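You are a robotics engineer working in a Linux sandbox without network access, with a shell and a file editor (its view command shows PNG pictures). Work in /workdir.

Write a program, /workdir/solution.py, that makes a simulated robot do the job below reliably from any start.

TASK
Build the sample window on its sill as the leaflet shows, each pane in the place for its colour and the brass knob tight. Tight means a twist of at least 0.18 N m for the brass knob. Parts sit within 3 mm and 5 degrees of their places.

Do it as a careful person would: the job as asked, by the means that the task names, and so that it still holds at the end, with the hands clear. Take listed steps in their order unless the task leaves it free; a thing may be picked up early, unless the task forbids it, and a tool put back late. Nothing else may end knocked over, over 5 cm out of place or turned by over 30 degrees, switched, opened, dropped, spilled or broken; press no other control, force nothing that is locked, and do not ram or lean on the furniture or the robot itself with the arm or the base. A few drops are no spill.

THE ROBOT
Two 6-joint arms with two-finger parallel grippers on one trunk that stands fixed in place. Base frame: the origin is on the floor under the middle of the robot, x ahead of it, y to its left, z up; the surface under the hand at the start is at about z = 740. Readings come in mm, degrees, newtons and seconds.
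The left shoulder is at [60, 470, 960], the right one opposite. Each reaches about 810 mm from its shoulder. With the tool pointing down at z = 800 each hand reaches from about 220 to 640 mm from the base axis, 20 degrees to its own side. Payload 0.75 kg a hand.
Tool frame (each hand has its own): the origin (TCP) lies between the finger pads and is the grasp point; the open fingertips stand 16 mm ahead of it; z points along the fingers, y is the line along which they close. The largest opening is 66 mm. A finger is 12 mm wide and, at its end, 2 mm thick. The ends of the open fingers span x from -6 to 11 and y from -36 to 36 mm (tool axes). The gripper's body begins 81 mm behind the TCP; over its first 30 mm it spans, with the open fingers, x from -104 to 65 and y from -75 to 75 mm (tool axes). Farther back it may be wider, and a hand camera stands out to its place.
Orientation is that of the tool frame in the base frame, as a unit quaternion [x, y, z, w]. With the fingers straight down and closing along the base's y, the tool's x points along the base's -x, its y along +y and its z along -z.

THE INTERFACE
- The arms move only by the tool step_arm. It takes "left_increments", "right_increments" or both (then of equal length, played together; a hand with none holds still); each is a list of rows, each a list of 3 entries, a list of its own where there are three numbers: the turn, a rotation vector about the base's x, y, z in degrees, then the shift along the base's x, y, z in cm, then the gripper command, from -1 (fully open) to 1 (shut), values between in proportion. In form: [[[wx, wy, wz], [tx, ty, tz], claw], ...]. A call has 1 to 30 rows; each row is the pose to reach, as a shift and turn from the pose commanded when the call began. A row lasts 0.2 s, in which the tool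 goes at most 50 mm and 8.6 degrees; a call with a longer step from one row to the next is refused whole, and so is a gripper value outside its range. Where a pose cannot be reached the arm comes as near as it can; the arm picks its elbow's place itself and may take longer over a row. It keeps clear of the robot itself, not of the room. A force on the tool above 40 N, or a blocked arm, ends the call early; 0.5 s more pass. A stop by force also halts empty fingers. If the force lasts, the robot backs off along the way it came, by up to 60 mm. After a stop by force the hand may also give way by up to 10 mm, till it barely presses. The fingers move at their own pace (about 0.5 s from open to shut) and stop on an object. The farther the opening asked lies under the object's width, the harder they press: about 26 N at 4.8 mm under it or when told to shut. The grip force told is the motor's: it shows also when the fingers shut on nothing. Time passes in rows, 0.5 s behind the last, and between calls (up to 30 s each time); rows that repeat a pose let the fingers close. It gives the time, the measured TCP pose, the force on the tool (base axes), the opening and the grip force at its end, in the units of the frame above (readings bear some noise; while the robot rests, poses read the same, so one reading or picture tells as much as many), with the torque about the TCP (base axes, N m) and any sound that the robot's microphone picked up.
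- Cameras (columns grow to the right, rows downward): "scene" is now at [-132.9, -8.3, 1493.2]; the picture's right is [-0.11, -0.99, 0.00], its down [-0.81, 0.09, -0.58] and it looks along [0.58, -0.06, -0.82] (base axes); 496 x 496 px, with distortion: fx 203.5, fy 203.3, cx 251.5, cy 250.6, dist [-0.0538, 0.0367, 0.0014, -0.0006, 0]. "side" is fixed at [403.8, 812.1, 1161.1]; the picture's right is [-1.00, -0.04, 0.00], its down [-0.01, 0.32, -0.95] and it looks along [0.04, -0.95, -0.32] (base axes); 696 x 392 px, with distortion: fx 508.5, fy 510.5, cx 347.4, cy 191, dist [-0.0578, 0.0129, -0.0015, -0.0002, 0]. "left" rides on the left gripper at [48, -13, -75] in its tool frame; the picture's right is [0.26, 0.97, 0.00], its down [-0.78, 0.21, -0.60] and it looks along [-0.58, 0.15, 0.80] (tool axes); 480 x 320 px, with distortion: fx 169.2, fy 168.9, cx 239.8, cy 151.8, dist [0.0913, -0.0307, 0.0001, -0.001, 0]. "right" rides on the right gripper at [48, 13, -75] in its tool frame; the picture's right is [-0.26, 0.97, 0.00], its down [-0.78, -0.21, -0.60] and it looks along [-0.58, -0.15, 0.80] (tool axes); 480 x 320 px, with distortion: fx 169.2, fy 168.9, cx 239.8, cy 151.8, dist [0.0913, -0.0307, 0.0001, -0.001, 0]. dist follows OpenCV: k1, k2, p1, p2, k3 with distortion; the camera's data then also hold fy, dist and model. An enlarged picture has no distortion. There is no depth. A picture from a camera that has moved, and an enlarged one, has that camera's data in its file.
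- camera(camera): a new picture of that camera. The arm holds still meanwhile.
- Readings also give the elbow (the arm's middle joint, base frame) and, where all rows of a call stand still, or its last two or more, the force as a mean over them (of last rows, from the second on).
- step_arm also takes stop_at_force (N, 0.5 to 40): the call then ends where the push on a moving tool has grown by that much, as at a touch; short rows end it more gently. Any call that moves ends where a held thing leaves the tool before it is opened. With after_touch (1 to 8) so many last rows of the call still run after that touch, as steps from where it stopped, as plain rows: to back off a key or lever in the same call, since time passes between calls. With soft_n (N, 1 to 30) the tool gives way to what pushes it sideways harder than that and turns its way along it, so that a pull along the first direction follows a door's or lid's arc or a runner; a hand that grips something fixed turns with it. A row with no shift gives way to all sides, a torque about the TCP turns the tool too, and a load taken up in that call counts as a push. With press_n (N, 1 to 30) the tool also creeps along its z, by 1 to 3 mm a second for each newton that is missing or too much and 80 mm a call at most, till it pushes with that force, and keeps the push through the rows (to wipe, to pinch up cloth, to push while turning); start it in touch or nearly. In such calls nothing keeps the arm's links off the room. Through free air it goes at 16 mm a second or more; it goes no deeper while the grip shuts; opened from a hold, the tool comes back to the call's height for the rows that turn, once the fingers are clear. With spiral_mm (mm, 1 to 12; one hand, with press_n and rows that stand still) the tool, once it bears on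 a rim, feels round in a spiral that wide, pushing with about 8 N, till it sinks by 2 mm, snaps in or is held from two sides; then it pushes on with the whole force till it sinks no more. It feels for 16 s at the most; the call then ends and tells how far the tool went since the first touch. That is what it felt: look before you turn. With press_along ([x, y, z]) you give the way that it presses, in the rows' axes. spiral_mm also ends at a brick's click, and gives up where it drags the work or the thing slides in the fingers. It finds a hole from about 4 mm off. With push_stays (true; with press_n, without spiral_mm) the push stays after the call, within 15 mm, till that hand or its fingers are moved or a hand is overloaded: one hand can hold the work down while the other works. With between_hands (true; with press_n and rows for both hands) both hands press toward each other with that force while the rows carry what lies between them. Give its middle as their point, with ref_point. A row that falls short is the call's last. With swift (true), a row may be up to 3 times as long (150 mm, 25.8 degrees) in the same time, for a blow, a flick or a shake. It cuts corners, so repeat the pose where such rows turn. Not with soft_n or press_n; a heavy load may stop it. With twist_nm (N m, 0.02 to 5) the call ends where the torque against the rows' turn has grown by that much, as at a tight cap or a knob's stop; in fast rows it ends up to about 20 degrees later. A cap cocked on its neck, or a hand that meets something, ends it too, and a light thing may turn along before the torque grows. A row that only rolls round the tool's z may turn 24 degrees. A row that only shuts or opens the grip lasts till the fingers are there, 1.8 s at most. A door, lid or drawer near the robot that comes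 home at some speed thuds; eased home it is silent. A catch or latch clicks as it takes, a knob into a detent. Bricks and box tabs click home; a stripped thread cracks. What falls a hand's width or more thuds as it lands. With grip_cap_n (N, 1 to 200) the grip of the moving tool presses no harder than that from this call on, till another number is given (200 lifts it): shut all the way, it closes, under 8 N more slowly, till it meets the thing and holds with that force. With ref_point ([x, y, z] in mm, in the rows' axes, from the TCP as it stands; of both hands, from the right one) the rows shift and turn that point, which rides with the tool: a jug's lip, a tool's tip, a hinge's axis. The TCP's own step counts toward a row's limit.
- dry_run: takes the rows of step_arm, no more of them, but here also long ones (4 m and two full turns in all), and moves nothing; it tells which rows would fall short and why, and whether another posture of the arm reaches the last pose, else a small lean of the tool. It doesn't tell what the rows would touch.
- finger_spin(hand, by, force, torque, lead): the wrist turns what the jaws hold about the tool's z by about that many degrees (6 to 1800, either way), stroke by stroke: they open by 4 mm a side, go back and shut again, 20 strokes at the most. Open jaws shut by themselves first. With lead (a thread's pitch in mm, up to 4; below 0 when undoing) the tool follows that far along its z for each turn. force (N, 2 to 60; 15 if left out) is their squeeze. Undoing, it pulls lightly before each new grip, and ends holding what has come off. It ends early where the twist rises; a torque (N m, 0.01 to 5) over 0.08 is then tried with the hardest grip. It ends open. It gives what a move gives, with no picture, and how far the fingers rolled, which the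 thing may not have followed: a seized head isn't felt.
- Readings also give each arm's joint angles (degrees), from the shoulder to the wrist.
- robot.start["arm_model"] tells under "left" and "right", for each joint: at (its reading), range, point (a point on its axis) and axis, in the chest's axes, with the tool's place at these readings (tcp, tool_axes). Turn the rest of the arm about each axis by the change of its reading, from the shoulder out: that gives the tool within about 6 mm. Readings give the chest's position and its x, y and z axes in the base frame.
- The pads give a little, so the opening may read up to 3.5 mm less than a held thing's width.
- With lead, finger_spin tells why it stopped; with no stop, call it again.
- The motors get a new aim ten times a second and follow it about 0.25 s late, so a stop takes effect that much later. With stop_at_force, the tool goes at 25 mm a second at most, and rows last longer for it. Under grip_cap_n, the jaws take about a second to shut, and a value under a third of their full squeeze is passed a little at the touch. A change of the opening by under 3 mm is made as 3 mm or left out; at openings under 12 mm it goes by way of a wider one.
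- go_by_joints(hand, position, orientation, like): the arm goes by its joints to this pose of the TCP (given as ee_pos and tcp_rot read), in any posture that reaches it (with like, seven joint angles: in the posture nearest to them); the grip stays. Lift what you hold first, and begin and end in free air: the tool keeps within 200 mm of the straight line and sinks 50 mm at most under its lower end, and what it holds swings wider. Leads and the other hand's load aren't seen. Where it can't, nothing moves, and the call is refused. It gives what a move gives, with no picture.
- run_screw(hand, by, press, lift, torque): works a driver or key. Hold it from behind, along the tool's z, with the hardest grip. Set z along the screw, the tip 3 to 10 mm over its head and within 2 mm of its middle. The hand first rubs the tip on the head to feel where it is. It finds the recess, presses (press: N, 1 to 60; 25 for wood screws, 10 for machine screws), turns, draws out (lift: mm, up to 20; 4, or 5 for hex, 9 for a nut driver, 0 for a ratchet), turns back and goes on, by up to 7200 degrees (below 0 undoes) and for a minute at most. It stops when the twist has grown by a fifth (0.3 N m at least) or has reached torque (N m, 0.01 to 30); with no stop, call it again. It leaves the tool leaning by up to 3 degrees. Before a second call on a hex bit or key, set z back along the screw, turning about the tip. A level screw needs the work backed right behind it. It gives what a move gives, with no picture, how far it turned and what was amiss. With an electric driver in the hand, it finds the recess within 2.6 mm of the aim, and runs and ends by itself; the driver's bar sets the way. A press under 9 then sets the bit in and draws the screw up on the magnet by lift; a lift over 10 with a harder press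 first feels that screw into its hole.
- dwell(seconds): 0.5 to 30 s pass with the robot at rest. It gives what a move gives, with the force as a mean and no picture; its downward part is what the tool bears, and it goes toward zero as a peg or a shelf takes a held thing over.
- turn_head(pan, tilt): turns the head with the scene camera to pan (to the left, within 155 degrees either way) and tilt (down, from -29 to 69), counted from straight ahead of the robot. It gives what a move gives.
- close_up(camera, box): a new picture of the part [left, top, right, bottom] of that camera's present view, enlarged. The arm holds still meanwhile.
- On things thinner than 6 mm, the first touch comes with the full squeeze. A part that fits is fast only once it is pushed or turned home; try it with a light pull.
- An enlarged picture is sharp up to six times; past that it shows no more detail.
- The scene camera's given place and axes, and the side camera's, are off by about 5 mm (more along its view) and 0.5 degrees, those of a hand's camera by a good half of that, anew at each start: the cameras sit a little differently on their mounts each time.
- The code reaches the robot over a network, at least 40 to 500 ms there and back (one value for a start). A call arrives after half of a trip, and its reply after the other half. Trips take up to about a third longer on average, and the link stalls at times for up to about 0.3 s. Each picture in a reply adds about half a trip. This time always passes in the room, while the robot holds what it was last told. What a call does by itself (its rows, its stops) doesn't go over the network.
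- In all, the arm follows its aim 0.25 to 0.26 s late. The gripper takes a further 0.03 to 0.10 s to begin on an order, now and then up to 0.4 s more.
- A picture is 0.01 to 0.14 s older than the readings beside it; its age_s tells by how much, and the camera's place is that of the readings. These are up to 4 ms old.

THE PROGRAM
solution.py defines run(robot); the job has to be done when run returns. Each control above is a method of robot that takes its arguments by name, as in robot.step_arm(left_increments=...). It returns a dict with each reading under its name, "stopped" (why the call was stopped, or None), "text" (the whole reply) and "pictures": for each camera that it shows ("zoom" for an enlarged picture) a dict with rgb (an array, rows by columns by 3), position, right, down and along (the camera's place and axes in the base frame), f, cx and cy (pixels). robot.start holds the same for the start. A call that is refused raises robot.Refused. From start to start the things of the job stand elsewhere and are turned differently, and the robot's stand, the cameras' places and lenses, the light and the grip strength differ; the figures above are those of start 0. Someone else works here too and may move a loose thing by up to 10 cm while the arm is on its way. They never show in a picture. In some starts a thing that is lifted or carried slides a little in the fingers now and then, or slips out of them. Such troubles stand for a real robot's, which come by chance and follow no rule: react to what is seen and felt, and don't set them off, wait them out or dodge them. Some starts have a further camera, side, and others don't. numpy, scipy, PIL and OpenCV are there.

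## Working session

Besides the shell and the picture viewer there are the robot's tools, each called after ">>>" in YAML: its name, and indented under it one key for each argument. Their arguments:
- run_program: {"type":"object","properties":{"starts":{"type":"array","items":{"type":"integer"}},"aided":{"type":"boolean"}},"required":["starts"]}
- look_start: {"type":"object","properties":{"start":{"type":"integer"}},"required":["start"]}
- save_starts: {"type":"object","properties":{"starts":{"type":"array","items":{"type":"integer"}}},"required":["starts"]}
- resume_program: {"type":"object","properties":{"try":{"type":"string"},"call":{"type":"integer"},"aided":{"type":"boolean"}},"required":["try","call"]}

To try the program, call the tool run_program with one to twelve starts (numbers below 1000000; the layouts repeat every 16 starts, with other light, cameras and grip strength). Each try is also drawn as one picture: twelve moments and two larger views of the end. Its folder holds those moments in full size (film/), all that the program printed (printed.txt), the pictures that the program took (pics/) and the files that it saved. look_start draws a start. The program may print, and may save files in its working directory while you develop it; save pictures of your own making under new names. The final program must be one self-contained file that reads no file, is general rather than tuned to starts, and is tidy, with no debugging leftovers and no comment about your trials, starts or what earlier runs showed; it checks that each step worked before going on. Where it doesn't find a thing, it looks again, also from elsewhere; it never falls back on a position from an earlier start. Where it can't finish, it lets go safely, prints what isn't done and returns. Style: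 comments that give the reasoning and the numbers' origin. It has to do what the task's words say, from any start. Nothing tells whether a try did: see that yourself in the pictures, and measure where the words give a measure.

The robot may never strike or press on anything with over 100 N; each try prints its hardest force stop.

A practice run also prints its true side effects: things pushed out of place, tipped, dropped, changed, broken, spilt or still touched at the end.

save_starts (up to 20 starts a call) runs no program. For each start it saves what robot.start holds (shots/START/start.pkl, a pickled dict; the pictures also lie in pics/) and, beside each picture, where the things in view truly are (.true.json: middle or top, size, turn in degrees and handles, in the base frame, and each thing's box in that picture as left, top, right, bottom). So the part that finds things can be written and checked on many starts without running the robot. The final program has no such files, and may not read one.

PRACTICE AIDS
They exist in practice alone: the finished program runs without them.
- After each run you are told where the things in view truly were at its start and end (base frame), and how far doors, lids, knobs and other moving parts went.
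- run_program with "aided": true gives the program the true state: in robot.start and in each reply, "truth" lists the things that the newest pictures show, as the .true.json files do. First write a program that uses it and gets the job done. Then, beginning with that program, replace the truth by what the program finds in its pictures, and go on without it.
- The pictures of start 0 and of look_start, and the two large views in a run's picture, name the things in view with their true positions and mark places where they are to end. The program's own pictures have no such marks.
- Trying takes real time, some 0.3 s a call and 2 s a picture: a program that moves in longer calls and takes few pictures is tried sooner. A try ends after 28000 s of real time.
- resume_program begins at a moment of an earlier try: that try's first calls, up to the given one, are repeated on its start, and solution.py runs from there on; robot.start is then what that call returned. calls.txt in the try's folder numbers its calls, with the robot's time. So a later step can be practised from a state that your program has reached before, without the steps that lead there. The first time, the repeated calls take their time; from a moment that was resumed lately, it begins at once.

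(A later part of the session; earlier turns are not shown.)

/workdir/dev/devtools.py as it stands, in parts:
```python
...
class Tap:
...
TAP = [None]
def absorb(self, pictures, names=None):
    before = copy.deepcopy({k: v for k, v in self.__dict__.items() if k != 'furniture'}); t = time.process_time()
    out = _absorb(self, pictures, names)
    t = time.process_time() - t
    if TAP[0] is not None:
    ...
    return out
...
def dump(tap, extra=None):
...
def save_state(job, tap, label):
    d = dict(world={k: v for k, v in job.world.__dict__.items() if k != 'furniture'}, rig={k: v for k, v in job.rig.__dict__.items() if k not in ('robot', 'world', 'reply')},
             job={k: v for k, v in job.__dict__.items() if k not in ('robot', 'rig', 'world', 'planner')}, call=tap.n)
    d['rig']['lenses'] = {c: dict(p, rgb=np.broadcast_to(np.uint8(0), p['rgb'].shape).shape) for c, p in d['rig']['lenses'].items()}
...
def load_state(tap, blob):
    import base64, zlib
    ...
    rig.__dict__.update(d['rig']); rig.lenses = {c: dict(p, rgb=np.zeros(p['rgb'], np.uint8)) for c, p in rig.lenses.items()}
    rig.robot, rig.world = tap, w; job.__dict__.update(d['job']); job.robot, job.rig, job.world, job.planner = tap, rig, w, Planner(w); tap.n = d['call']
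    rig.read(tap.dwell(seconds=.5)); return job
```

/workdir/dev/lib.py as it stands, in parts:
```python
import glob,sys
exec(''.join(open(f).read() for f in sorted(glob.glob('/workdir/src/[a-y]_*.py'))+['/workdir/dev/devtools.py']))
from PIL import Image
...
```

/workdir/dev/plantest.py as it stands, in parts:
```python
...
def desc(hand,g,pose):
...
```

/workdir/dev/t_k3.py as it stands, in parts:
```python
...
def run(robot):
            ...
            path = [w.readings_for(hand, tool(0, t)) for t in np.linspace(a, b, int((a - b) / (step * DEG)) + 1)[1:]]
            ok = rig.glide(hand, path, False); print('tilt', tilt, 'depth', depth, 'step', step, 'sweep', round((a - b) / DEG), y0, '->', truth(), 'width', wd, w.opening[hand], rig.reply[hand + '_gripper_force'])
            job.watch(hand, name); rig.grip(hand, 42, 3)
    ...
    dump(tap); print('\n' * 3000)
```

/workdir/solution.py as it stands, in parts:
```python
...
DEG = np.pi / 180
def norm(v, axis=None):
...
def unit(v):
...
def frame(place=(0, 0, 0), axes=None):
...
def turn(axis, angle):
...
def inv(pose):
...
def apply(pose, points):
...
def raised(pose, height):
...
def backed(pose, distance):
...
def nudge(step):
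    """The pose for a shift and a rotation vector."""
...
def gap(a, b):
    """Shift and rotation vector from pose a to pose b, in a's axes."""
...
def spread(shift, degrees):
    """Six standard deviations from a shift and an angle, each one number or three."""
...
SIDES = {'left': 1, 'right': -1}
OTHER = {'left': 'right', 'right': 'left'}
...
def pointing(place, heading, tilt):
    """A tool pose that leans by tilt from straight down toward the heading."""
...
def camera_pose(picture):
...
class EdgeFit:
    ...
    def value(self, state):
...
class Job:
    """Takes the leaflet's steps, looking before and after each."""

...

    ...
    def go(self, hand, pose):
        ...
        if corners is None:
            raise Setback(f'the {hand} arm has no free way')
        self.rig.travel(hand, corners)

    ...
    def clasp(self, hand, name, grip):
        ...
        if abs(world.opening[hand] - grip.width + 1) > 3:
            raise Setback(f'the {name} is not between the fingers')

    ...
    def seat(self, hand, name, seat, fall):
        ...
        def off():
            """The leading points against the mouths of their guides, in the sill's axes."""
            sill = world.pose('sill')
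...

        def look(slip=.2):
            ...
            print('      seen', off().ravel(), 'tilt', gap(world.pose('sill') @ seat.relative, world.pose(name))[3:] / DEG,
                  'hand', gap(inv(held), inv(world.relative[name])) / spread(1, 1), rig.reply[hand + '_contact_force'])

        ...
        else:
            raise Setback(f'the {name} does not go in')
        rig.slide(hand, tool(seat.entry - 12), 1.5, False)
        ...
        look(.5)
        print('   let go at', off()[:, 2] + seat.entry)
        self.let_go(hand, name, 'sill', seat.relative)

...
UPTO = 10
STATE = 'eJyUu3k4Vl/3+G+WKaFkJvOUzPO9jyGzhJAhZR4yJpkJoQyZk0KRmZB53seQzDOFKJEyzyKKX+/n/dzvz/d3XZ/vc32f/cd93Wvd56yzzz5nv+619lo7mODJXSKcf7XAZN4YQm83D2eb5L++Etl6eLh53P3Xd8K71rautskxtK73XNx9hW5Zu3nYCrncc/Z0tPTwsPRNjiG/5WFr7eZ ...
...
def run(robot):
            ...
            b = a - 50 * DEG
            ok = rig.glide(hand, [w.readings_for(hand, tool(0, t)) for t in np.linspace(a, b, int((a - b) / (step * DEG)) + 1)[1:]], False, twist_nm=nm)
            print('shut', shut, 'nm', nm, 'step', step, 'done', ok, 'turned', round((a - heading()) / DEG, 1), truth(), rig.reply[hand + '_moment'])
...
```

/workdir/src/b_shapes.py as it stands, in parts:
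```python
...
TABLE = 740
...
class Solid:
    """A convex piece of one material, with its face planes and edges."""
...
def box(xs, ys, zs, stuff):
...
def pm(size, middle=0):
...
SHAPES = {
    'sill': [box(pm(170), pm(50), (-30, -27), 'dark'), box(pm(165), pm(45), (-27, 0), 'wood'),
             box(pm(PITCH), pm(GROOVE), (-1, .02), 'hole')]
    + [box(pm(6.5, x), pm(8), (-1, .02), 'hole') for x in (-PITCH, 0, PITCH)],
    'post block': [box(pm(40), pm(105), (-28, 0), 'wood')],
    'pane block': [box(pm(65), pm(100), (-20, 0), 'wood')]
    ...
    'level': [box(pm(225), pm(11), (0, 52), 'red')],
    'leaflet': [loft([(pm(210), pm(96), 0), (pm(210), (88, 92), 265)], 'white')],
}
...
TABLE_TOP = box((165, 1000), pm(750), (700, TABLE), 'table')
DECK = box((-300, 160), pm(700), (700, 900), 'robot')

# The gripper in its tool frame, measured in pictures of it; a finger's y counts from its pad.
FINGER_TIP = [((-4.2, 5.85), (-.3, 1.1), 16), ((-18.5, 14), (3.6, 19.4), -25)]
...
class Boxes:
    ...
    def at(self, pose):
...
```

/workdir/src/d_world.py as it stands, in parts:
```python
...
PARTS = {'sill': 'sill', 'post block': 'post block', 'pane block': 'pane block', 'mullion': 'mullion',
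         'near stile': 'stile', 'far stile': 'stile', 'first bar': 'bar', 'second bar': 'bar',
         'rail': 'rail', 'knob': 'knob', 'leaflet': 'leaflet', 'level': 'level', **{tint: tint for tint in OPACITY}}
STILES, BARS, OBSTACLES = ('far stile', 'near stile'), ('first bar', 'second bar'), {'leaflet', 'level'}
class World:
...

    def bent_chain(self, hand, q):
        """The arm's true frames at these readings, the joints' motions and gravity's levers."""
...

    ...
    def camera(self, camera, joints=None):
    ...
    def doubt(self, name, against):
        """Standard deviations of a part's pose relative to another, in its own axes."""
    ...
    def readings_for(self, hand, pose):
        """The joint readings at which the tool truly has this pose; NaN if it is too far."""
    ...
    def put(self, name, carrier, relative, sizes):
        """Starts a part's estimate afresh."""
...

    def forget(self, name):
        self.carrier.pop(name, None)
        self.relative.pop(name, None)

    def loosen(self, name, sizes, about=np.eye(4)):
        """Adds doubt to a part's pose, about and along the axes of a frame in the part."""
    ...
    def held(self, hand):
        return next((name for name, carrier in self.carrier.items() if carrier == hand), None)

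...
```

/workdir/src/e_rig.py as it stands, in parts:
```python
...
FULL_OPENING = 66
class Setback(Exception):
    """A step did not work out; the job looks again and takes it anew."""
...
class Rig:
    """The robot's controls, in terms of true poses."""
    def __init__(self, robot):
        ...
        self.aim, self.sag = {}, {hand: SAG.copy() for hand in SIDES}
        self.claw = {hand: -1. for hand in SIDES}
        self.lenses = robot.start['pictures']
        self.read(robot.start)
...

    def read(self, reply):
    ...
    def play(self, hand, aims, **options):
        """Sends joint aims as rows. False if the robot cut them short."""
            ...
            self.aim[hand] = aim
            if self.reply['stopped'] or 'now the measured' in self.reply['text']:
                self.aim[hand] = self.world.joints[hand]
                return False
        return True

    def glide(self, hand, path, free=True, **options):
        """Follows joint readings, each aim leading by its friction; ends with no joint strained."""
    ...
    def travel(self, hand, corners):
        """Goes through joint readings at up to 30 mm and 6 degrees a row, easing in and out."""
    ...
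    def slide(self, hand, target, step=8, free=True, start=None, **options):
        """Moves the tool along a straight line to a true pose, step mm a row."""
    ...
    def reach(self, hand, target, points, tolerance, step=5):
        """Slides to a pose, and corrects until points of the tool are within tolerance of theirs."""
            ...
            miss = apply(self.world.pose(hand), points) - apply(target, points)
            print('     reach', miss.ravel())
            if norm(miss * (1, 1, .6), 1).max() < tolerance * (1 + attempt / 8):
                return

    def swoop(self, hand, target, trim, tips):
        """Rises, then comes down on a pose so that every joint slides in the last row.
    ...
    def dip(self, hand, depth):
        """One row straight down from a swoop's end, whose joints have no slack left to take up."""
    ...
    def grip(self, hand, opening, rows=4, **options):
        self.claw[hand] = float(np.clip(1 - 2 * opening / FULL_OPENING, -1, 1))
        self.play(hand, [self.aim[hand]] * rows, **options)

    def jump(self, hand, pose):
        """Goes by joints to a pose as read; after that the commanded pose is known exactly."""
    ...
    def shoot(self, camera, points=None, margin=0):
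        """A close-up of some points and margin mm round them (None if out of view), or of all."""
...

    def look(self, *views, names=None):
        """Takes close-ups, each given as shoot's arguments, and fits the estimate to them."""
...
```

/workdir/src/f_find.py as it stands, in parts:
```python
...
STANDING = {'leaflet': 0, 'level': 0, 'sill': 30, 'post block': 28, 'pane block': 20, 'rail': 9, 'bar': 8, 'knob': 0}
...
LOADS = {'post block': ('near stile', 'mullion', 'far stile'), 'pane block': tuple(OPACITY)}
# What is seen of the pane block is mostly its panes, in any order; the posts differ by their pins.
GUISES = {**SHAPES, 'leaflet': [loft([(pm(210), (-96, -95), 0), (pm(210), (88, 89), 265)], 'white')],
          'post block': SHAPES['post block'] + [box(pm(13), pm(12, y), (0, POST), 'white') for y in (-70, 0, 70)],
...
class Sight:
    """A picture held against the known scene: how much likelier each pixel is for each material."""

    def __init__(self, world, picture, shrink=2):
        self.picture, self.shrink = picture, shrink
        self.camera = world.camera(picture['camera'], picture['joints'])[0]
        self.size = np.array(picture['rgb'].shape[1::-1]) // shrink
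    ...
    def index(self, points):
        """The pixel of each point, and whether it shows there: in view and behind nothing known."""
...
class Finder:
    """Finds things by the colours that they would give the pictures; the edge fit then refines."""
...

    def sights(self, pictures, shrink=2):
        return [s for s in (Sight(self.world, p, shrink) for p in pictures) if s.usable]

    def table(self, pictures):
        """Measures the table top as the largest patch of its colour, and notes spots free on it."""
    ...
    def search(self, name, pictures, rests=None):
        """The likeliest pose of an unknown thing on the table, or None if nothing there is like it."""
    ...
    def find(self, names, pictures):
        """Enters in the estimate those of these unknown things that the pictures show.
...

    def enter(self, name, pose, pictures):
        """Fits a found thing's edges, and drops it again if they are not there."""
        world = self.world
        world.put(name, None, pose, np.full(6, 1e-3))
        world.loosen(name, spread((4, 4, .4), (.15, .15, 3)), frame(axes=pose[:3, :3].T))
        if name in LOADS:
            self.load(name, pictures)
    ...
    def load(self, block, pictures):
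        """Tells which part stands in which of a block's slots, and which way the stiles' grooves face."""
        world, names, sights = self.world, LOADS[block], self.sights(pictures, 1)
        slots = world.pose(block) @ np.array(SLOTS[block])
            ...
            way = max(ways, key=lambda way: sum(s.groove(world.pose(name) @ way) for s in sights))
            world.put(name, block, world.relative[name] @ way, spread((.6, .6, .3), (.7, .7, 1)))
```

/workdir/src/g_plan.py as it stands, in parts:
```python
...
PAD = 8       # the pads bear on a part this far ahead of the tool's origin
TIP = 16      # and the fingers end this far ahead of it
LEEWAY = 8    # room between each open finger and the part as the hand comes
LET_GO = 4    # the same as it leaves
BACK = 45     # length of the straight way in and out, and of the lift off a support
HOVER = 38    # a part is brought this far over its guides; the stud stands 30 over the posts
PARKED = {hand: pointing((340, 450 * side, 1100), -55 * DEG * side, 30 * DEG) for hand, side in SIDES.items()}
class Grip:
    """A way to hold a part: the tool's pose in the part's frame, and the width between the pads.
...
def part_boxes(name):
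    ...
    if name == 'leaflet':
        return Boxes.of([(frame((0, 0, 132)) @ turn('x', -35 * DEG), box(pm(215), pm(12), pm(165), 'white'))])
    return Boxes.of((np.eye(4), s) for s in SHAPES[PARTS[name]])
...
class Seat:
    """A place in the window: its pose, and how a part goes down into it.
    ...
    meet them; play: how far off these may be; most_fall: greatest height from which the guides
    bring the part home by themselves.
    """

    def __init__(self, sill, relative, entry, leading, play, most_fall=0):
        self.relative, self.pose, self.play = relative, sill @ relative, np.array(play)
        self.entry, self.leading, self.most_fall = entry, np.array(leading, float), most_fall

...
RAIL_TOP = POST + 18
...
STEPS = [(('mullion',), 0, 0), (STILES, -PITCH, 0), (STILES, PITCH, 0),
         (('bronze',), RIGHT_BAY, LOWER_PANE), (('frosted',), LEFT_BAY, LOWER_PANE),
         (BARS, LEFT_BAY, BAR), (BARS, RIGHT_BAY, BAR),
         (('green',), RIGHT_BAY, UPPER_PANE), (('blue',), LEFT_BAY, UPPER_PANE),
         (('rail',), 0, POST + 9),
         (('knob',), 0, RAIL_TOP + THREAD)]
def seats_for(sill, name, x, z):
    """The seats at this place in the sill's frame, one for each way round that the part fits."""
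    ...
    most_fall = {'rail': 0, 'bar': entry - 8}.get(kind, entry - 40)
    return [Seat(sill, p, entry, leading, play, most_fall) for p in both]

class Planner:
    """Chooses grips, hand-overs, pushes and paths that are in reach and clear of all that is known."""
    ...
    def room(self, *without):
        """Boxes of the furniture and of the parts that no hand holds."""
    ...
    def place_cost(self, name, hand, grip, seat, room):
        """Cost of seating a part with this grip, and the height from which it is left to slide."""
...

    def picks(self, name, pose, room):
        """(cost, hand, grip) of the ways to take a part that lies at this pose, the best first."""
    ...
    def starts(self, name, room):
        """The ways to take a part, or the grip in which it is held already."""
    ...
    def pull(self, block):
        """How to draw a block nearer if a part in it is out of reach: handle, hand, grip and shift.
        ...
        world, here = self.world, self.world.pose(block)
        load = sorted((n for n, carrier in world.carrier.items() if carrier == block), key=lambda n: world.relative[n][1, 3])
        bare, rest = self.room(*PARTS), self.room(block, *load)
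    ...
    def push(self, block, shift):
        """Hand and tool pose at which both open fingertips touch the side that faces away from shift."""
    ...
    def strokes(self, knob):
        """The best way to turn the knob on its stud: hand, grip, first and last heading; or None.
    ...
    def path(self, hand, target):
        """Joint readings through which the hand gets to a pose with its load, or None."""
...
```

View /tmp/a.png

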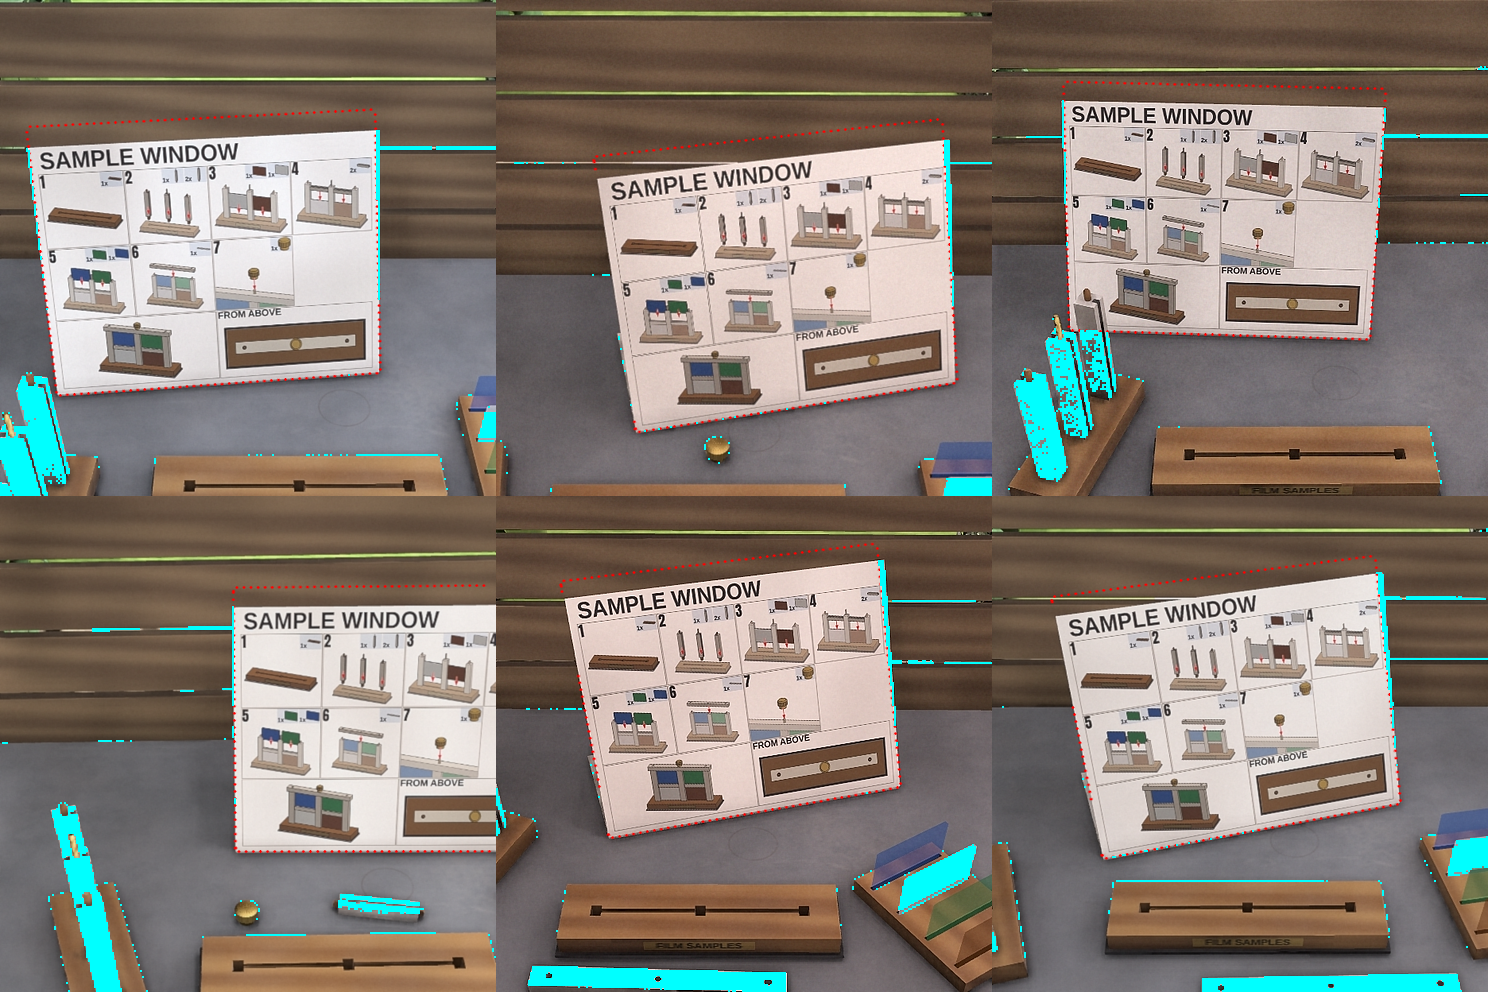

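```bash
cd /workdir && python3 - <<'E'
p='/workdir/src/b_shapes.py'; s=open(p).read()
s=s.replace("(pm(210), (88, 92), 265)], 'white')","(pm(210), (73, 77), 245)], 'white')")
s=s.replace("DECK = box((-300, 160), pm(700), (700, 900), 'robot')","DECK = box((-300, 157), pm(700), (700, 883), 'robot')")
open(p,'w').write(s)
p='/workdir/src/f_find.py'; s=open(p).read()
s=s.replace("(pm(210), (88, 89), 265)","(pm(210), (73, 74), 245)")
s=s.replace("""    def __init__(self, world, picture, shrink=2):
        self.picture, self.shrink = picture, shrink
""","""    def __init__(self, world, picture, fine):
        self.picture = picture
        self.shrink = shrink = 1 if fine or picture['f'] < 400 else 2
""")
s=s.replace("""    def sights(self, pictures, shrink=2):
        return [s for s in (Sight(self.world, p, shrink) for p in pictures) if s.usable]""","""    def sights(self, pictures, fine=False):
        return [s for s in (Sight(self.world, p, fine) for p in pictures) if s.usable]""")
s=s.replace("self.sights(pictures, 1)","self.sights(pictures, True)")
s=s.replace('''    def enter(self''','''    def stayed(self, name, pictures):
        """Whether a thing on the table is still at its place; if not, it is found anew or forgotten."""
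        world = self.world
        before, middle = world.snapshot(), world.pose(name)
        world.forget(name)
        pose = self.search(name, pictures)[1]
        if pose is not None and norm((pose - middle)[:3, 3]) < 8 and (name == 'knob' or abs(pose[:3, 0] @ middle[:3, 1]) < .15):
            world.restore(before)
            return True
        if pose is not None:
            self.enter(name, pose, pictures)
        return False

    def enter(self''')
open(p,'w').write(s)
p='/workdir/src/d_world.py'; s=open(p).read()
s=s.replace('''    def bent_chain(''','''    def snapshot(self):
        return {key: getattr(self, key).copy() for key in ('errors', 'cov', 'carrier', 'relative')}

    def restore(self, snapshot):
        vars(self).update({key: value.copy() for key, value in snapshot.items()})

    def bent_chain(''')
s=s.replace('''    def forget(self, name):
        self.carrier.pop(name, None)
        self.relative.pop(name, None)
''','''    def load_of(self, carrier):
        return [name for name, its in self.carrier.items() if its == carrier]

    def forget(self, name):
        for part in self.load_of(name):
            self.forget(part)
        del self.carrier[name], self.relative[name]
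''')
s=s.replace("return next((name for name, carrier in self.carrier.items() if carrier == hand), None)","return next(iter(self.load_of(hand)), None)")
open(p,'w').write(s)
p='/workdir/src/g_plan.py'; s=open(p).read()
s=s.replace("frame((0, 0, 132)) @ turn('x', -35 * DEG), box(pm(215), pm(12), pm(165), 'white')","frame((0, -10, 122)) @ turn('x', -35 * DEG), box(pm(215), pm(12), pm(155), 'white')")
s=s.replace("sorted((n for n, carrier in world.carrier.items() if carrier == block), key=lambda n: world.relative[n][1, 3])","sorted(world.load_of(block), key=lambda n: world.relative[n][1, 3])")
s=s.replace("""bring the part home by themselves.
    \"\"\"

    def __init__(self, sill, relative, entry, leading, play, most_fall=0):""","""bring the part home by themselves; bite: how deep it has to be to be surely in them.
    \"\"\"

    def __init__(self, sill, relative, entry, leading, play, most_fall=0, bite=3.5):""")
s=s.replace("self.entry, self.leading, self.most_fall = entry, np.array(leading, float), most_fall","self.entry, self.leading, self.most_fall, self.bite = entry, np.array(leading, float), most_fall, bite")
s=s.replace("return [Seat(sill, p, entry, leading, play, most_fall) for p in both]","return [Seat(sill, p, entry, leading, play, most_fall, 6 if kind == 'bar' else 3.5) for p in both]")
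open(p,'w').write(s)
p='/workdir/src/e_rig.py'; s=open(p).read()
s=s.replace("""        self.claw = {hand: -1. for hand in SIDES}
""","""        self.claw, self.bite = dict.fromkeys(SIDES, -1.), dict.fromkeys(SIDES, 0)
""")
s=s.replace("""            if self.reply['stopped'] or 'now the measured' in self.reply['text']:
                self.aim[hand] = self.world.joints[hand]
                return False
        return True
""","""            cut = self.reply['stopped'] or 'now the measured' in self.reply['text']
            if cut:
                self.aim[hand] = self.world.joints[hand]
            for side in SIDES:
                name = self.world.held(side)
                if name and self.claw[side] == 1 and self.world.opening[side] < self.bite[side] - 2.5:
                    self.world.forget(name)
                    raise Setback(f'the {name} slipped out of the {side} hand')
            if cut:
                return False
        return True
""")
s=s.replace("""        self.claw[hand] = float(np.clip(1 - 2 * opening / FULL_OPENING, -1, 1))
        self.play(hand, [self.aim[hand]] * rows, **options)
""","""        self.claw[hand], self.bite[hand] = float(np.clip(1 - 2 * opening / FULL_OPENING, -1, 1)), 0
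        self.play(hand, [self.aim[hand]] * rows, **options)
        self.bite[hand] = self.world.opening[hand]
""")
a=s.index("    def look(self, *views")
s=s[:a]+'''    def shots(self, *views):
        """Close-ups, each given as shoot's arguments."""
        return [picture for picture in (self.shoot(*view) for view in views) if picture]
'''
s=s.replace("            print('     reach', miss.ravel())\n","")
open(p,'w').write(s)
E
cat > src/h_job.py <<'E'


# ---------------------------------------------------------------- the job

LOOSE = ('rail', *BARS, 'knob')
TIGHT = .18  # N m, from the task
# Hand poses from which its camera sees what the deck or the window hides from the head.
LOOKOUTS = [(hand, pointing((x, y * side, 1010), heading * DEG * side, tilt * DEG))
            for x, y, heading, tilt in ((270, 250, -90, 0), (450, 330, -50, 10), (330, 330, 15, 0)) for hand, side in SIDES.items()]


def corners_of(world, name):
    return apply(world.pose(name), np.vstack([s.corners for s in SHAPES[PARTS[name]]]))


class Job:
    """Takes the leaflet's steps, looking before and after each."""

    def __init__(self, robot):
        self.robot, self.rig = robot, Rig(robot)
        self.world = self.rig.world
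        self.planner, self.finder = Planner(self.world), Finder(self.world)
        self.seated, self.homes, self.tight = {}, {}, False

    # ------------------------------------------------------------ getting about and looking

    def go(self, hand, pose):
        corners = self.planner.path(hand, pose)
        if corners is None:
            raise Setback(f'the {hand} arm has no free way')
        self.rig.travel(hand, corners)

    def park(self, hand):
        if norm(gap(self.world.pose(hand), PARKED[hand])[:3]) > 40:
            self.go(hand, PARKED[hand])

    def tiles(self):
        """Three close-ups of the head that together show the table."""
        return self.rig.shots(*[('scene', [(x, y + dy, z) for x, z in ((200, TABLE), (740, TABLE), (680, 950))
                                           for dy in (-220, 220)]) for y in (380, 0, -380)])

    def wake(self):
        """Lifts both arms, parks them out of the head's view, and finds the table and all on it."""
        rig, world = self.rig, self.world
        for hand in SIDES:
            low = 1090 - world.pose(hand)[2, 3]
            rig.play(hand, [rig.aim[hand] - np.eye(6)[1] * np.clip(low / 400, 0, 20 * DEG)])
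        for hand in SIDES:
            rig.jump(hand, PARKED[hand])
        rig.read(self.robot.turn_head(pan=0, tilt=48))
        world.scene_camera = camera_pose(self.robot.camera(camera='scene')['pictures']['scene'])
        pictures = self.tiles() + [rig.shoot('scene')]
        self.finder.table(pictures)
        self.finder.find(sorted(OBSTACLES), pictures)
        self.finder.find(('sill', *LOADS, *LOOSE), pictures[:3])
        world.absorb(rig.shots(('left',), ('right',)))

    def missing(self):
        return [name for name in PARTS if name not in self.world.carrier and name not in OBSTACLES]

    def survey(self):
        """Checks the places of the loose parts, and looks for missing ones, also with the hands."""
        for hand in SIDES:
            self.park(hand)
        pictures = self.tiles()
        self.world.absorb(pictures)
        for name in LOOSE:
            if self.world.carrier.get(name, 'sill') is None:
                self.finder.stayed(name, pictures)
        self.hunt(pictures)

    def hunt(self, pictures):
        self.finder.find([n for n in self.missing() if PARTS[n] in STANDING], pictures)
        for hand, pose in LOOKOUTS:
            if self.missing() and not self.world.held(hand) and self.planner.path(hand, pose):
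                self.go(hand, pose)
                pictures = self.rig.shots((hand,))
                self.world.absorb(pictures)
                self.finder.find([n for n in self.missing() if PARTS[n] in STANDING], pictures)
                self.park(hand)

    def absorb(self, pictures, name, slack, about=np.eye(4)):
        """Fits the estimate to pictures, and gives the share of a part's edges that are where it says.

        If they match poorly, it is tried again on the guess that the part has shifted by about slack.
        """
        world = self.world
        before = world.snapshot()
        count, share = world.absorb(pictures).get(name, (0, 0))
        if count and share < .7:
            after = world.snapshot()
            world.restore(before)
            world.loosen(name, slack, about)
            points, better = world.absorb(pictures).get(name, (0, 0))
            if better > share + .12 and points > count / 2:
                print('   SHIFTED', name, share, better, gap(after['relative'][name], world.relative[name]) / spread(1, 1))
                return better
            world.restore(after)
        return share

    def watch(self, hand, name, points=None):
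        """Pictures of a part by the head and a hand; close on some points if they are given."""
        whole = corners_of(self.world, name)
        return self.rig.shots(('scene', whole, 30), (hand,), (hand, whole if points is None else points, 20))

    def follow(self, hand, pictures, slip):
        """Refits the pose of a held part, which may have slid and turned between the pads."""
        name = self.world.held(hand)
        pads = inv(self.world.relative[name]) @ frame((0, 0, PAD))
        self.world.loosen(name, spread(slip, slip), pads)
        return self.absorb(pictures, name, spread((5, .3, 5), (.5, 7, .5)), pads)

    # ------------------------------------------------------------ taking, passing and laying down

    def clasp(self, hand, name, grip):
        """Comes to a part, makes sure that it is still there, and shuts the fingers on it."""
        rig, world = self.rig, self.world
        rig.grip(hand, grip.width + 2 * LEEWAY, 3)
        self.go(hand, backed(world.pose(name) @ grip.pose, BACK))
        for back, tolerance in ((22, 4), (0, 1.5)):
            pictures = self.watch(hand, name, apply(world.pose(name) @ grip.pose, [(0, y, PAD) for y in pm(grip.width)]))
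            if world.carrier[name] in SIDES:
                share = self.follow(world.carrier[name], pictures, .2)
            else:
                share = self.absorb(pictures, name, spread((4, 4, .3), (.5, .5, 4)))
            if world.carrier[name] is None and not self.finder.stayed(name, pictures[:2]) or share < .3:
                raise Setback(f'the {name} is not where it was')
            rig.reach(hand, backed(world.pose(name) @ grip.pose, back), [(0, 0, PAD)], tolerance)
        rig.grip(hand, 0, 6)
        print('   width', world.opening[hand], rig.reply[hand + '_gripper_force'], 'off', gap(world.pose(name) @ grip.pose, world.pose(hand)) / spread(1, 1))

    def take(self, hand, name, grip):
        """Clasps a part. The pads centre and square it; along them it keeps the place that it had."""
        world, giver = self.world, self.world.carrier[name]
        self.clasp(hand, name, grip)
        if abs(world.opening[hand] - grip.width + 1) > 3:
            raise Setback(f'the {name} is not between the fingers')
        off = gap(grip.pose, inv(world.pose(name)) @ world.pose(hand)) * (1, 0, 1, 0, 1, 0)
        world.put(name, hand, inv(grip.pose @ nudge(off)), spread(.05, .05))
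        world.loosen(name, spread((1.5, .3, 1.5), (.5, 2, .5)), inv(world.relative[name]) @ frame((0, 0, PAD)))
        if giver in SIDES:
            self.release(giver)
            self.park(giver)
        else:
            self.rig.slide(hand, raised(world.pose(hand), BACK), 4)
        self.follow(hand, self.watch(hand, name), .2)

    def release(self, hand):
        self.rig.grip(hand, self.world.opening[hand] + 2 * LET_GO + 1, 4)
        self.rig.slide(hand, backed(self.world.pose(hand), BACK), 6)

    def hand_over(self, giver, name, pose, grip):
        self.go(giver, pose @ inv(self.world.relative[name]))
        self.follow(giver, self.watch(giver, name), 1)
        self.take(OTHER[giver], name, grip)

    def lay_down(self, hand, name, pose):
        rig, world = self.rig, self.world
        self.go(hand, raised(pose, BACK) @ inv(world.relative[name]))
        for height, tolerance in ((12, 4), (2, 2)):
            self.follow(hand, self.watch(hand, name), .5)
            rig.reach(hand, raised(pose, height) @ inv(world.relative[name]), [world.relative[name][:3, 3]], tolerance, 4)
        rig.slide(hand, raised(pose, -1.5) @ inv(world.relative[name]), 1.5, False)
        off = gap(pose, world.pose(name))
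        print('   laid', off / spread(1, 1))
        self.finder.stand(name, pose @ nudge(off * (1, 1, 0, 0, 0, 1)))
        self.release(hand)
        self.absorb(self.watch(hand, name), name, spread((10, 10, 0), (0, 0, 10)))

    def swivel(self, name):
        """Turns a lying part to where a grip can reach it. False if that cannot be done either."""
        plan = self.planner.swivel(name)
        if plan:
            hand, grip, spin = plan
            self.park(OTHER[hand])
            self.clasp(hand, name, grip)
            self.finder.stand(name, self.world.pose(name) @ spin)
            self.release(hand)
            self.finder.stayed(name, self.watch(hand, name)[:2])
        return bool(plan)

    def draw_near(self, block):
        """Pulls a block nearer if a part in it is out of reach. False if there was nothing to do."""
        world, plan = self.world, self.planner.pull(block)
        if plan:
            name, hand, grip, shift = plan
            print('pull', block, shift)
            self.homes.setdefault(block, world.pose(block))
            self.park(OTHER[hand])
            self.clasp(hand, name, grip)
            self.shove(hand, block, shift)
            self.release(hand)
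            self.absorb(self.watch(hand, block), block, spread((10, 10, 0), (0, 0, 8)))
            print('   pulled', gap(self.homes[block], world.pose(block)) / spread(1, 1))
        return bool(plan)

    def shove(self, hand, block, shift):
        """Slides a block over the table; the soft arm lags, so a second stroke makes up for that."""
        world = self.world
        start = world.pose(hand)
        self.rig.slide(hand, frame(shift) @ start, 2.5, False)
        lag = (shift - (world.pose(hand) - start)[:3, 3]) * (1, 1, 0)
        self.rig.slide(hand, frame(shift + lag * min(1, 10 / norm(lag))) @ start, 2.5, False, frame(shift) @ start)
        world.relative[block] = frame((world.pose(hand) - start)[:3, 3] * (1, 1, 0)) @ world.relative[block]
        world.loosen(block, spread((4, 4, 0), (0, 0, 4)))

    def push_back(self, block):
        """Returns a block to within 25 mm of where it stood."""
        rig, world = self.rig, self.world
        for _ in range(3):
            shift = (self.homes[block] - world.pose(block))[:3, 3] * (1, 1, 0)
            plan = self.planner.push(block, shift) if norm(shift) > 25 else None
            print('push', shift, plan is not None)
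            if plan is None:
                return
            hand, tool = plan[0], inv(world.pose(block)) @ plan[1]
            self.park(OTHER[hand])
            rig.grip(hand, FULL_OPENING, 3)
            self.go(hand, backed(world.pose(block) @ tool, BACK))
            self.absorb(self.watch(hand, block), block, spread((10, 10, 0), (0, 0, 8)))
            rig.reach(hand, world.pose(block) @ tool, [(0, 0, TIP)], 2.5)
            self.shove(hand, block, shift)
            rig.slide(hand, backed(frame(-5 * unit(shift)) @ world.pose(hand), BACK), 4)
            self.absorb(self.watch(hand, block), block, spread((10, 10, 0), (0, 0, 8)))

    # ------------------------------------------------------------ building

    def seat(self, hand, name, seat):
        """Lines a held part up over its guides, sinks it as far as the hand can follow, and lets go."""
        rig, world = self.rig, self.world

        def tool(height):
            return raised(world.pose('sill') @ seat.relative, height) @ inv(world.relative[name])

        def off():
            """The leading points against the mouths of their guides, in the sill's axes."""
            return (apply(inv(world.pose('sill')) @ world.pose(name), seat.leading)
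                    - apply(raised(seat.relative, seat.entry), seat.leading))

        def look(slip=.2):
            mouths = apply(raised(world.pose('sill') @ seat.relative, seat.entry), seat.leading)
            share = self.follow(hand, rig.shots(('scene', corners_of(world, 'sill'), 0), ('scene', mouths, 50),
                                                (hand,), (hand, mouths, 25)), slip)
            print('      seen %.2f' % share, off().ravel(), 'tilt', gap(world.pose('sill') @ seat.relative, world.pose(name))[3:] / DEG,
                  'hand', gap(inv(held), inv(world.relative[name])) / spread(1, 1), rig.reply[hand + '_contact_force'])

        held = world.relative[name]
        self.go(hand, tool(seat.entry + HOVER))
        look(1.5)
        fall = self.planner.fall(hand, name, seat)
        rig.slide(hand, tool(seat.entry + 14))
        print('   q', world.joints[hand] / DEG, 'fall', fall)
        trim, swoops = np.zeros(6), 0
        for attempt in range(6):
            for k in range(10):
                height = 6 if swoops < 2 else 1.5
                swoops += 1
                trim += rig.swoop(hand, tool(seat.entry + height), trim, apply(world.relative[name], seat.leading)) / min(swoops, 6)
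                print('     swoop', off().ravel())
                if height > 2:
                    look()
                elif (np.abs(off()[:, :2]) < seat.play * (1 + k / 8)).all() and off()[:, 2].max() < 2.8:
                    break
            rig.dip(hand, off()[:, 2].mean() + seat.bite + 1)
            look(.5)
            if off()[:, 2].max() > -seat.bite:
                rig.dip(hand, 3)
                look(.5)
            if off()[:, 2].max() < -seat.bite:
                break
            print('   MISSED')
            rig.slide(hand, tool(seat.entry + 12), 4)
            look(1)
        else:
            raise Setback(f'the {name} does not go in')
        if fall < seat.entry - 16:
            rig.slide(hand, tool(seat.entry - 12), 1.5, False)
            look(.5)
        rig.slide(hand, tool(fall - 1), 3, False)
        look(.5)
        print('   let go at', off()[:, 2] + seat.entry)
        world.put(name, 'sill', seat.relative, spread((.7, .7, 2), .7))
        self.release(hand)
        share = self.absorb(self.watch(hand, name), name, spread((1, 1, 5 + fall / 2), (1, 5, 1)))
        left = gap(seat.relative, world.relative[name]) / spread(1, 1)
        print('   left', left, share, 'HUNG' if norm(left[:3]) > 2.2 or share < .4 else '')
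        self.seated[name] = seat

    def fit(self, names, x, z):
        """Takes the handiest of these like parts to its place in the window."""
        world = self.world
        names = [n for n in names if n not in self.seated and n in world.carrier]
        if not names:
            raise Setback('a part is not to be found')
        for _ in range(8):
            names = [n for n in names if world.carrier[n] in SIDES] or names
            routes = {n: r for n in names if (r := self.planner.route(n, seats_for(world.pose('sill'), n, x, z)))}
            if not routes:
                if not any(self.loosen_up(n) for n in names):
                    raise Setback(f'the {names[0]} is out of reach')
                continue
            name = min(routes, key=lambda n: routes[n][0])
            _, hand, grip, (act, *how) = routes[name]
            print(name, desc(hand, grip, world.pose(name)), act, 'cost %.1f' % routes[name][0])
            self.park(OTHER[hand])
            if world.carrier[name] != hand:
                self.take(hand, name, grip)
            if act == 'seat':
                return self.seat(hand, name, how[0])
            (self.hand_over if act == 'pass' else self.lay_down)(hand, name, *how)
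        raise Setback(f'the {names[0]} finds no grip that serves')

    def loosen_up(self, name):
        """Does something that may bring a part within reach. False if nothing is left to try."""
        carrier = self.world.carrier[name]
        if carrier in LOADS and self.draw_near(carrier):
            return True
        if carrier is None and name != 'knob' and not self.planner.starts(name, self.planner.room(name)) and self.swivel(name):
            return True
        self.planner.dare += 2
        return self.planner.dare <= 4

    def fetch(self, name):
        """Brings a loose part to the front if the built window would cut it off."""
        world = self.world
        while not self.planner.starts(name, self.planner.room(name)) and self.loosen_up(name):
            pass
        seats = [s for names, x, z in STEPS if name in names for s in seats_for(world.pose('sill'), name, x, z)]
        route = self.planner.fetch(name, seats)
        if route:
            _, hand, grip, (_, pose) = route
            print('fetch', name, desc(hand, grip, world.pose(name)), pose[:2, 3])
            self.park(OTHER[hand])
            if world.carrier[name] != hand:
                self.take(hand, name, grip)
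            self.lay_down(hand, name, pose)

    def tighten(self):
        """Screws the knob down, stroke by stroke, till the twist has passed TIGHT and the pads slip."""
        rig, world = self.rig, self.world

        def height():
            return apply(inv(world.pose('mullion')), world.pose('knob')[:3, 3])[2] - RAIL_TOP

        def tool(heading, sink=0):
            return frame(apply(world.pose('mullion'), (0, 0, RAIL_TOP + max(height(), 0) - sink))) @ turn('z', heading) @ grip.pose

        def swing(start, end, step, sink=0, **options):
            headings = np.linspace(start, end, int(abs(end - start) / (step * DEG)) + 2)[1:]
            return rig.glide(hand, [world.readings_for(hand, tool(h, sink)) for h in headings], **options)

        plan = self.planner.strokes(apply(world.pose('mullion'), (0, 0, RAIL_TOP)))
        if plan is None:
            raise Setback('the knob is out of reach on its stud')
        hand, grip, first, last = plan
        print('strokes', desc(hand, grip, np.eye(4)), (first - last) / DEG)
        self.park(OTHER[hand])
        rig.grip(hand, grip.width + 2 * LEEWAY, 3)
        self.go(hand, backed(tool(first), BACK))
        world.absorb(self.watch(hand, 'knob'))
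        rig.reach(hand, backed(tool(first), 22), [(0, 0, PAD)], 4)
        turned = stops = slips = 0
        while turned < 12 * 360 * DEG:
            world.absorb(rig.shots(('scene', world.pose('knob')[:3, 3], 160), (hand, apply(world.pose('knob'), (0, 0, 12)), 30)))
            home = height() < 1.5
            rig.reach(hand, tool(first), [(0, 0, PAD)], 1.2)
            rig.grip(hand, 0, 4)
            if abs(world.opening[hand] - grip.width + 1) > 3:
                raise Setback('the knob is not between the fingers')
            # The thread catches under a light push. Two stops at the task's twist show that it is
            # home; three more strokes then take it as far as the pads' friction can.
            whole = swing(first, last, 3, 1.5 if turned < 2 * np.pi else .3, free=False, **({'twist_nm': TIGHT} if stops < 2 else {}))
            axes = world.pose(hand)[:3, :3] @ grip.pose[:3, :3].T
            stroke = (first + .3 - np.arctan2(axes[1, 0], axes[0, 0])) % (2 * np.pi) - .3
            slips += stops >= 2
            stops += home and not whole
            turned += stroke
            print('   stroke %.0f turned %.2f height %.1f stops %d slips %d' % (stroke / DEG, turned / 2 / np.pi, height(), stops, slips), rig.reply[hand + '_gripper_force'])
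            world.relative['knob'] = raised(world.relative['knob'], -np.clip(stroke / (2 * np.pi), 0, max(height(), 0)))
            world.loosen('knob', spread((.2, .2, .4), .2))
            world.loosen('mullion', spread(.05, .1))
            rig.grip(hand, grip.width + 11, 3)
            if slips >= 3:
                break
            swing(first - stroke, first, 7)
        rig.slide(hand, backed(world.pose(hand), BACK), 6)
        world.absorb(self.watch(hand, 'knob'))
        print('   knob height', height())
        self.tight = slips >= 3 and height() < 1.5
        if not self.tight:
            raise Setback('the knob does not come tight')

    # ------------------------------------------------------------ the whole

    def back_off(self):
        """After a setback: frees empty fingers, and draws both hands away from what they were at."""
        for hand in SIDES:
            if not self.world.held(hand) and self.rig.claw[hand] == 1:
                self.rig.grip(hand, self.world.opening[hand] + 2 * LEEWAY)
            pose = self.world.pose(hand)
            if pose[2, 3] < 1020:
                self.rig.slide(hand, raised(pose, BACK) if self.world.held(hand) else backed(pose, BACK), 4)

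    def attempt(self, step, *arguments):
        """Takes a step; after each setback, looks at all again and takes it anew."""
        for tries in range(5):
            try:
                if tries:
                    self.back_off()
                    self.survey()
                step(*arguments)
                self.planner.dare = 0
                return
            except (Setback, self.robot.Refused) as setback:
                print('SETBACK', setback)
                reason = setback
        raise Setback(reason)

    def steps(self):
        yield self.hunt, []
        for name in LOOSE:
            yield self.fetch, name
        for block in LOADS:
            yield self.draw_near, block
        for step in STEPS:
            yield self.fit, *step
        yield self.tighten,
        for block in self.homes:
            yield self.push_back, block
        for hand in SIDES:
            yield self.park, hand
E
python3 - <<'E'
p='/workdir/src/f_find.py'; s=open(p).read()
s=s.replace('''        world = self.world
        world.put(name, None, pose, np.full(6, 1e-3))
        world.loosen(name, spread((4, 4, .4), (.15, .15, 3)), frame(axes=pose[:3, :3].T))
''','''        world = self.world
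        self.stand(name, pose)
''')
s=s.replace('''    def enter(self''','''    def stand(self, name, pose):
        """Enters a thing as lying on the table, which leaves only its place and yaw in doubt."""
        self.world.put(name, None, pose, np.full(6, 1e-3))
        self.world.loosen(name, spread((4, 4, .4), (.15, .15, 3)), frame(axes=pose[:3, :3].T))

    def enter(self''')
open(p,'w').write(s)
p='/workdir/src/g_plan.py'; s=open(p).read()
s=s.replace('''    def picks(self''','''    def fall(self, hand, name, seat):
        """The height at which the part, as it is held now, has to be let go."""
        grip = Grip(inv(self.world.relative[name]), self.world.opening[hand] + 1)
        for self.dare in range(self.dare, 5, 2):
            found = self.place_cost(name, hand, grip, seat, self.room(name))
            if found:
                return found[1]
        raise Setback(f'the {name} cannot be seated as it is held')

    def picks(self''')
open(p,'w').write(s)
E
cat > dev/t_a.py <<'E'

import traceback
def run(robot):
    tap = Tap(robot); TAP[0] = tap
    try:
        if STATE: job = load_state(tap, STATE)
        else:
            job = Job(tap); job.wake(); job.at = 0
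        for k, step in enumerate(job.steps()):
            if k < job.at: continue
            if k >= UPTO: break
            job.at = k; save_state(job, tap, '%02d' % k); job.attempt(*step)
        save_state(job, tap, 'end')
    except Exception: traceback.print_exc(file=__import__('sys').stdout)
    dump(tap); print('\n' * 3000)
E
python3 - <<'E'
p='/workdir/dev/devtools.py'; s=open(p).read()
s=s.replace("('robot', 'rig', 'world', 'planner')","('robot', 'rig', 'world', 'planner', 'finder')")
s=s.replace("tap.n = d['call']","job.finder = Finder(w); tap.n = d['call']")
s=s.replace("    d = dict(world={k: v for k, v in job.world.__dict__.items() if k != 'furniture'},","    d = dict(table=job.world.table.corners, seated={k: vars(v) for k, v in job.seated.items()}, world={k: v for k, v in job.world.__dict__.items() if k != 'table'},")
s=s.replace("'planner', 'finder')","'planner', 'finder', 'seated')")
s=s.replace("job.finder = Finder(w);","job.finder = Finder(w); w.table = Solid(d['table'], 'table'); job.seated = {k: Seat.__new__(Seat) for k in d['seated']}; [vars(job.seated[k]).update(v) for k, v in d['seated'].items()];")
s=s.replace("before = copy.deepcopy({k: v for k, v in self.__dict__.items() if k != 'furniture'})","before = copy.deepcopy({k: v.corners if k == 'table' else v for k, v in self.__dict__.items()})")
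open(p,'w').write(s)
E
sed -i 's/w.put(name,.sill.,seats\[0\].relative/w.put(name,"sill",seats[0].relative/' dev/plantest.py; OMP_NUM_THREADS=1 python3 dev/findtest.py 22; dev/mk.sh dev/t_a.py 99; python3 -m pyflakes solution.py 2>/dev/null | head
```

```text
22 26s [-195 -640  465  640] level 3.2 leafl 4.0 sill  5.8 post  3.6 pane  4.5 rail  5.2 first 4.3 secon 3.7 knob  4.7 ['[-0.9   1.68]', '[ 5.03 -0.37]']  
2026 solution.py
```

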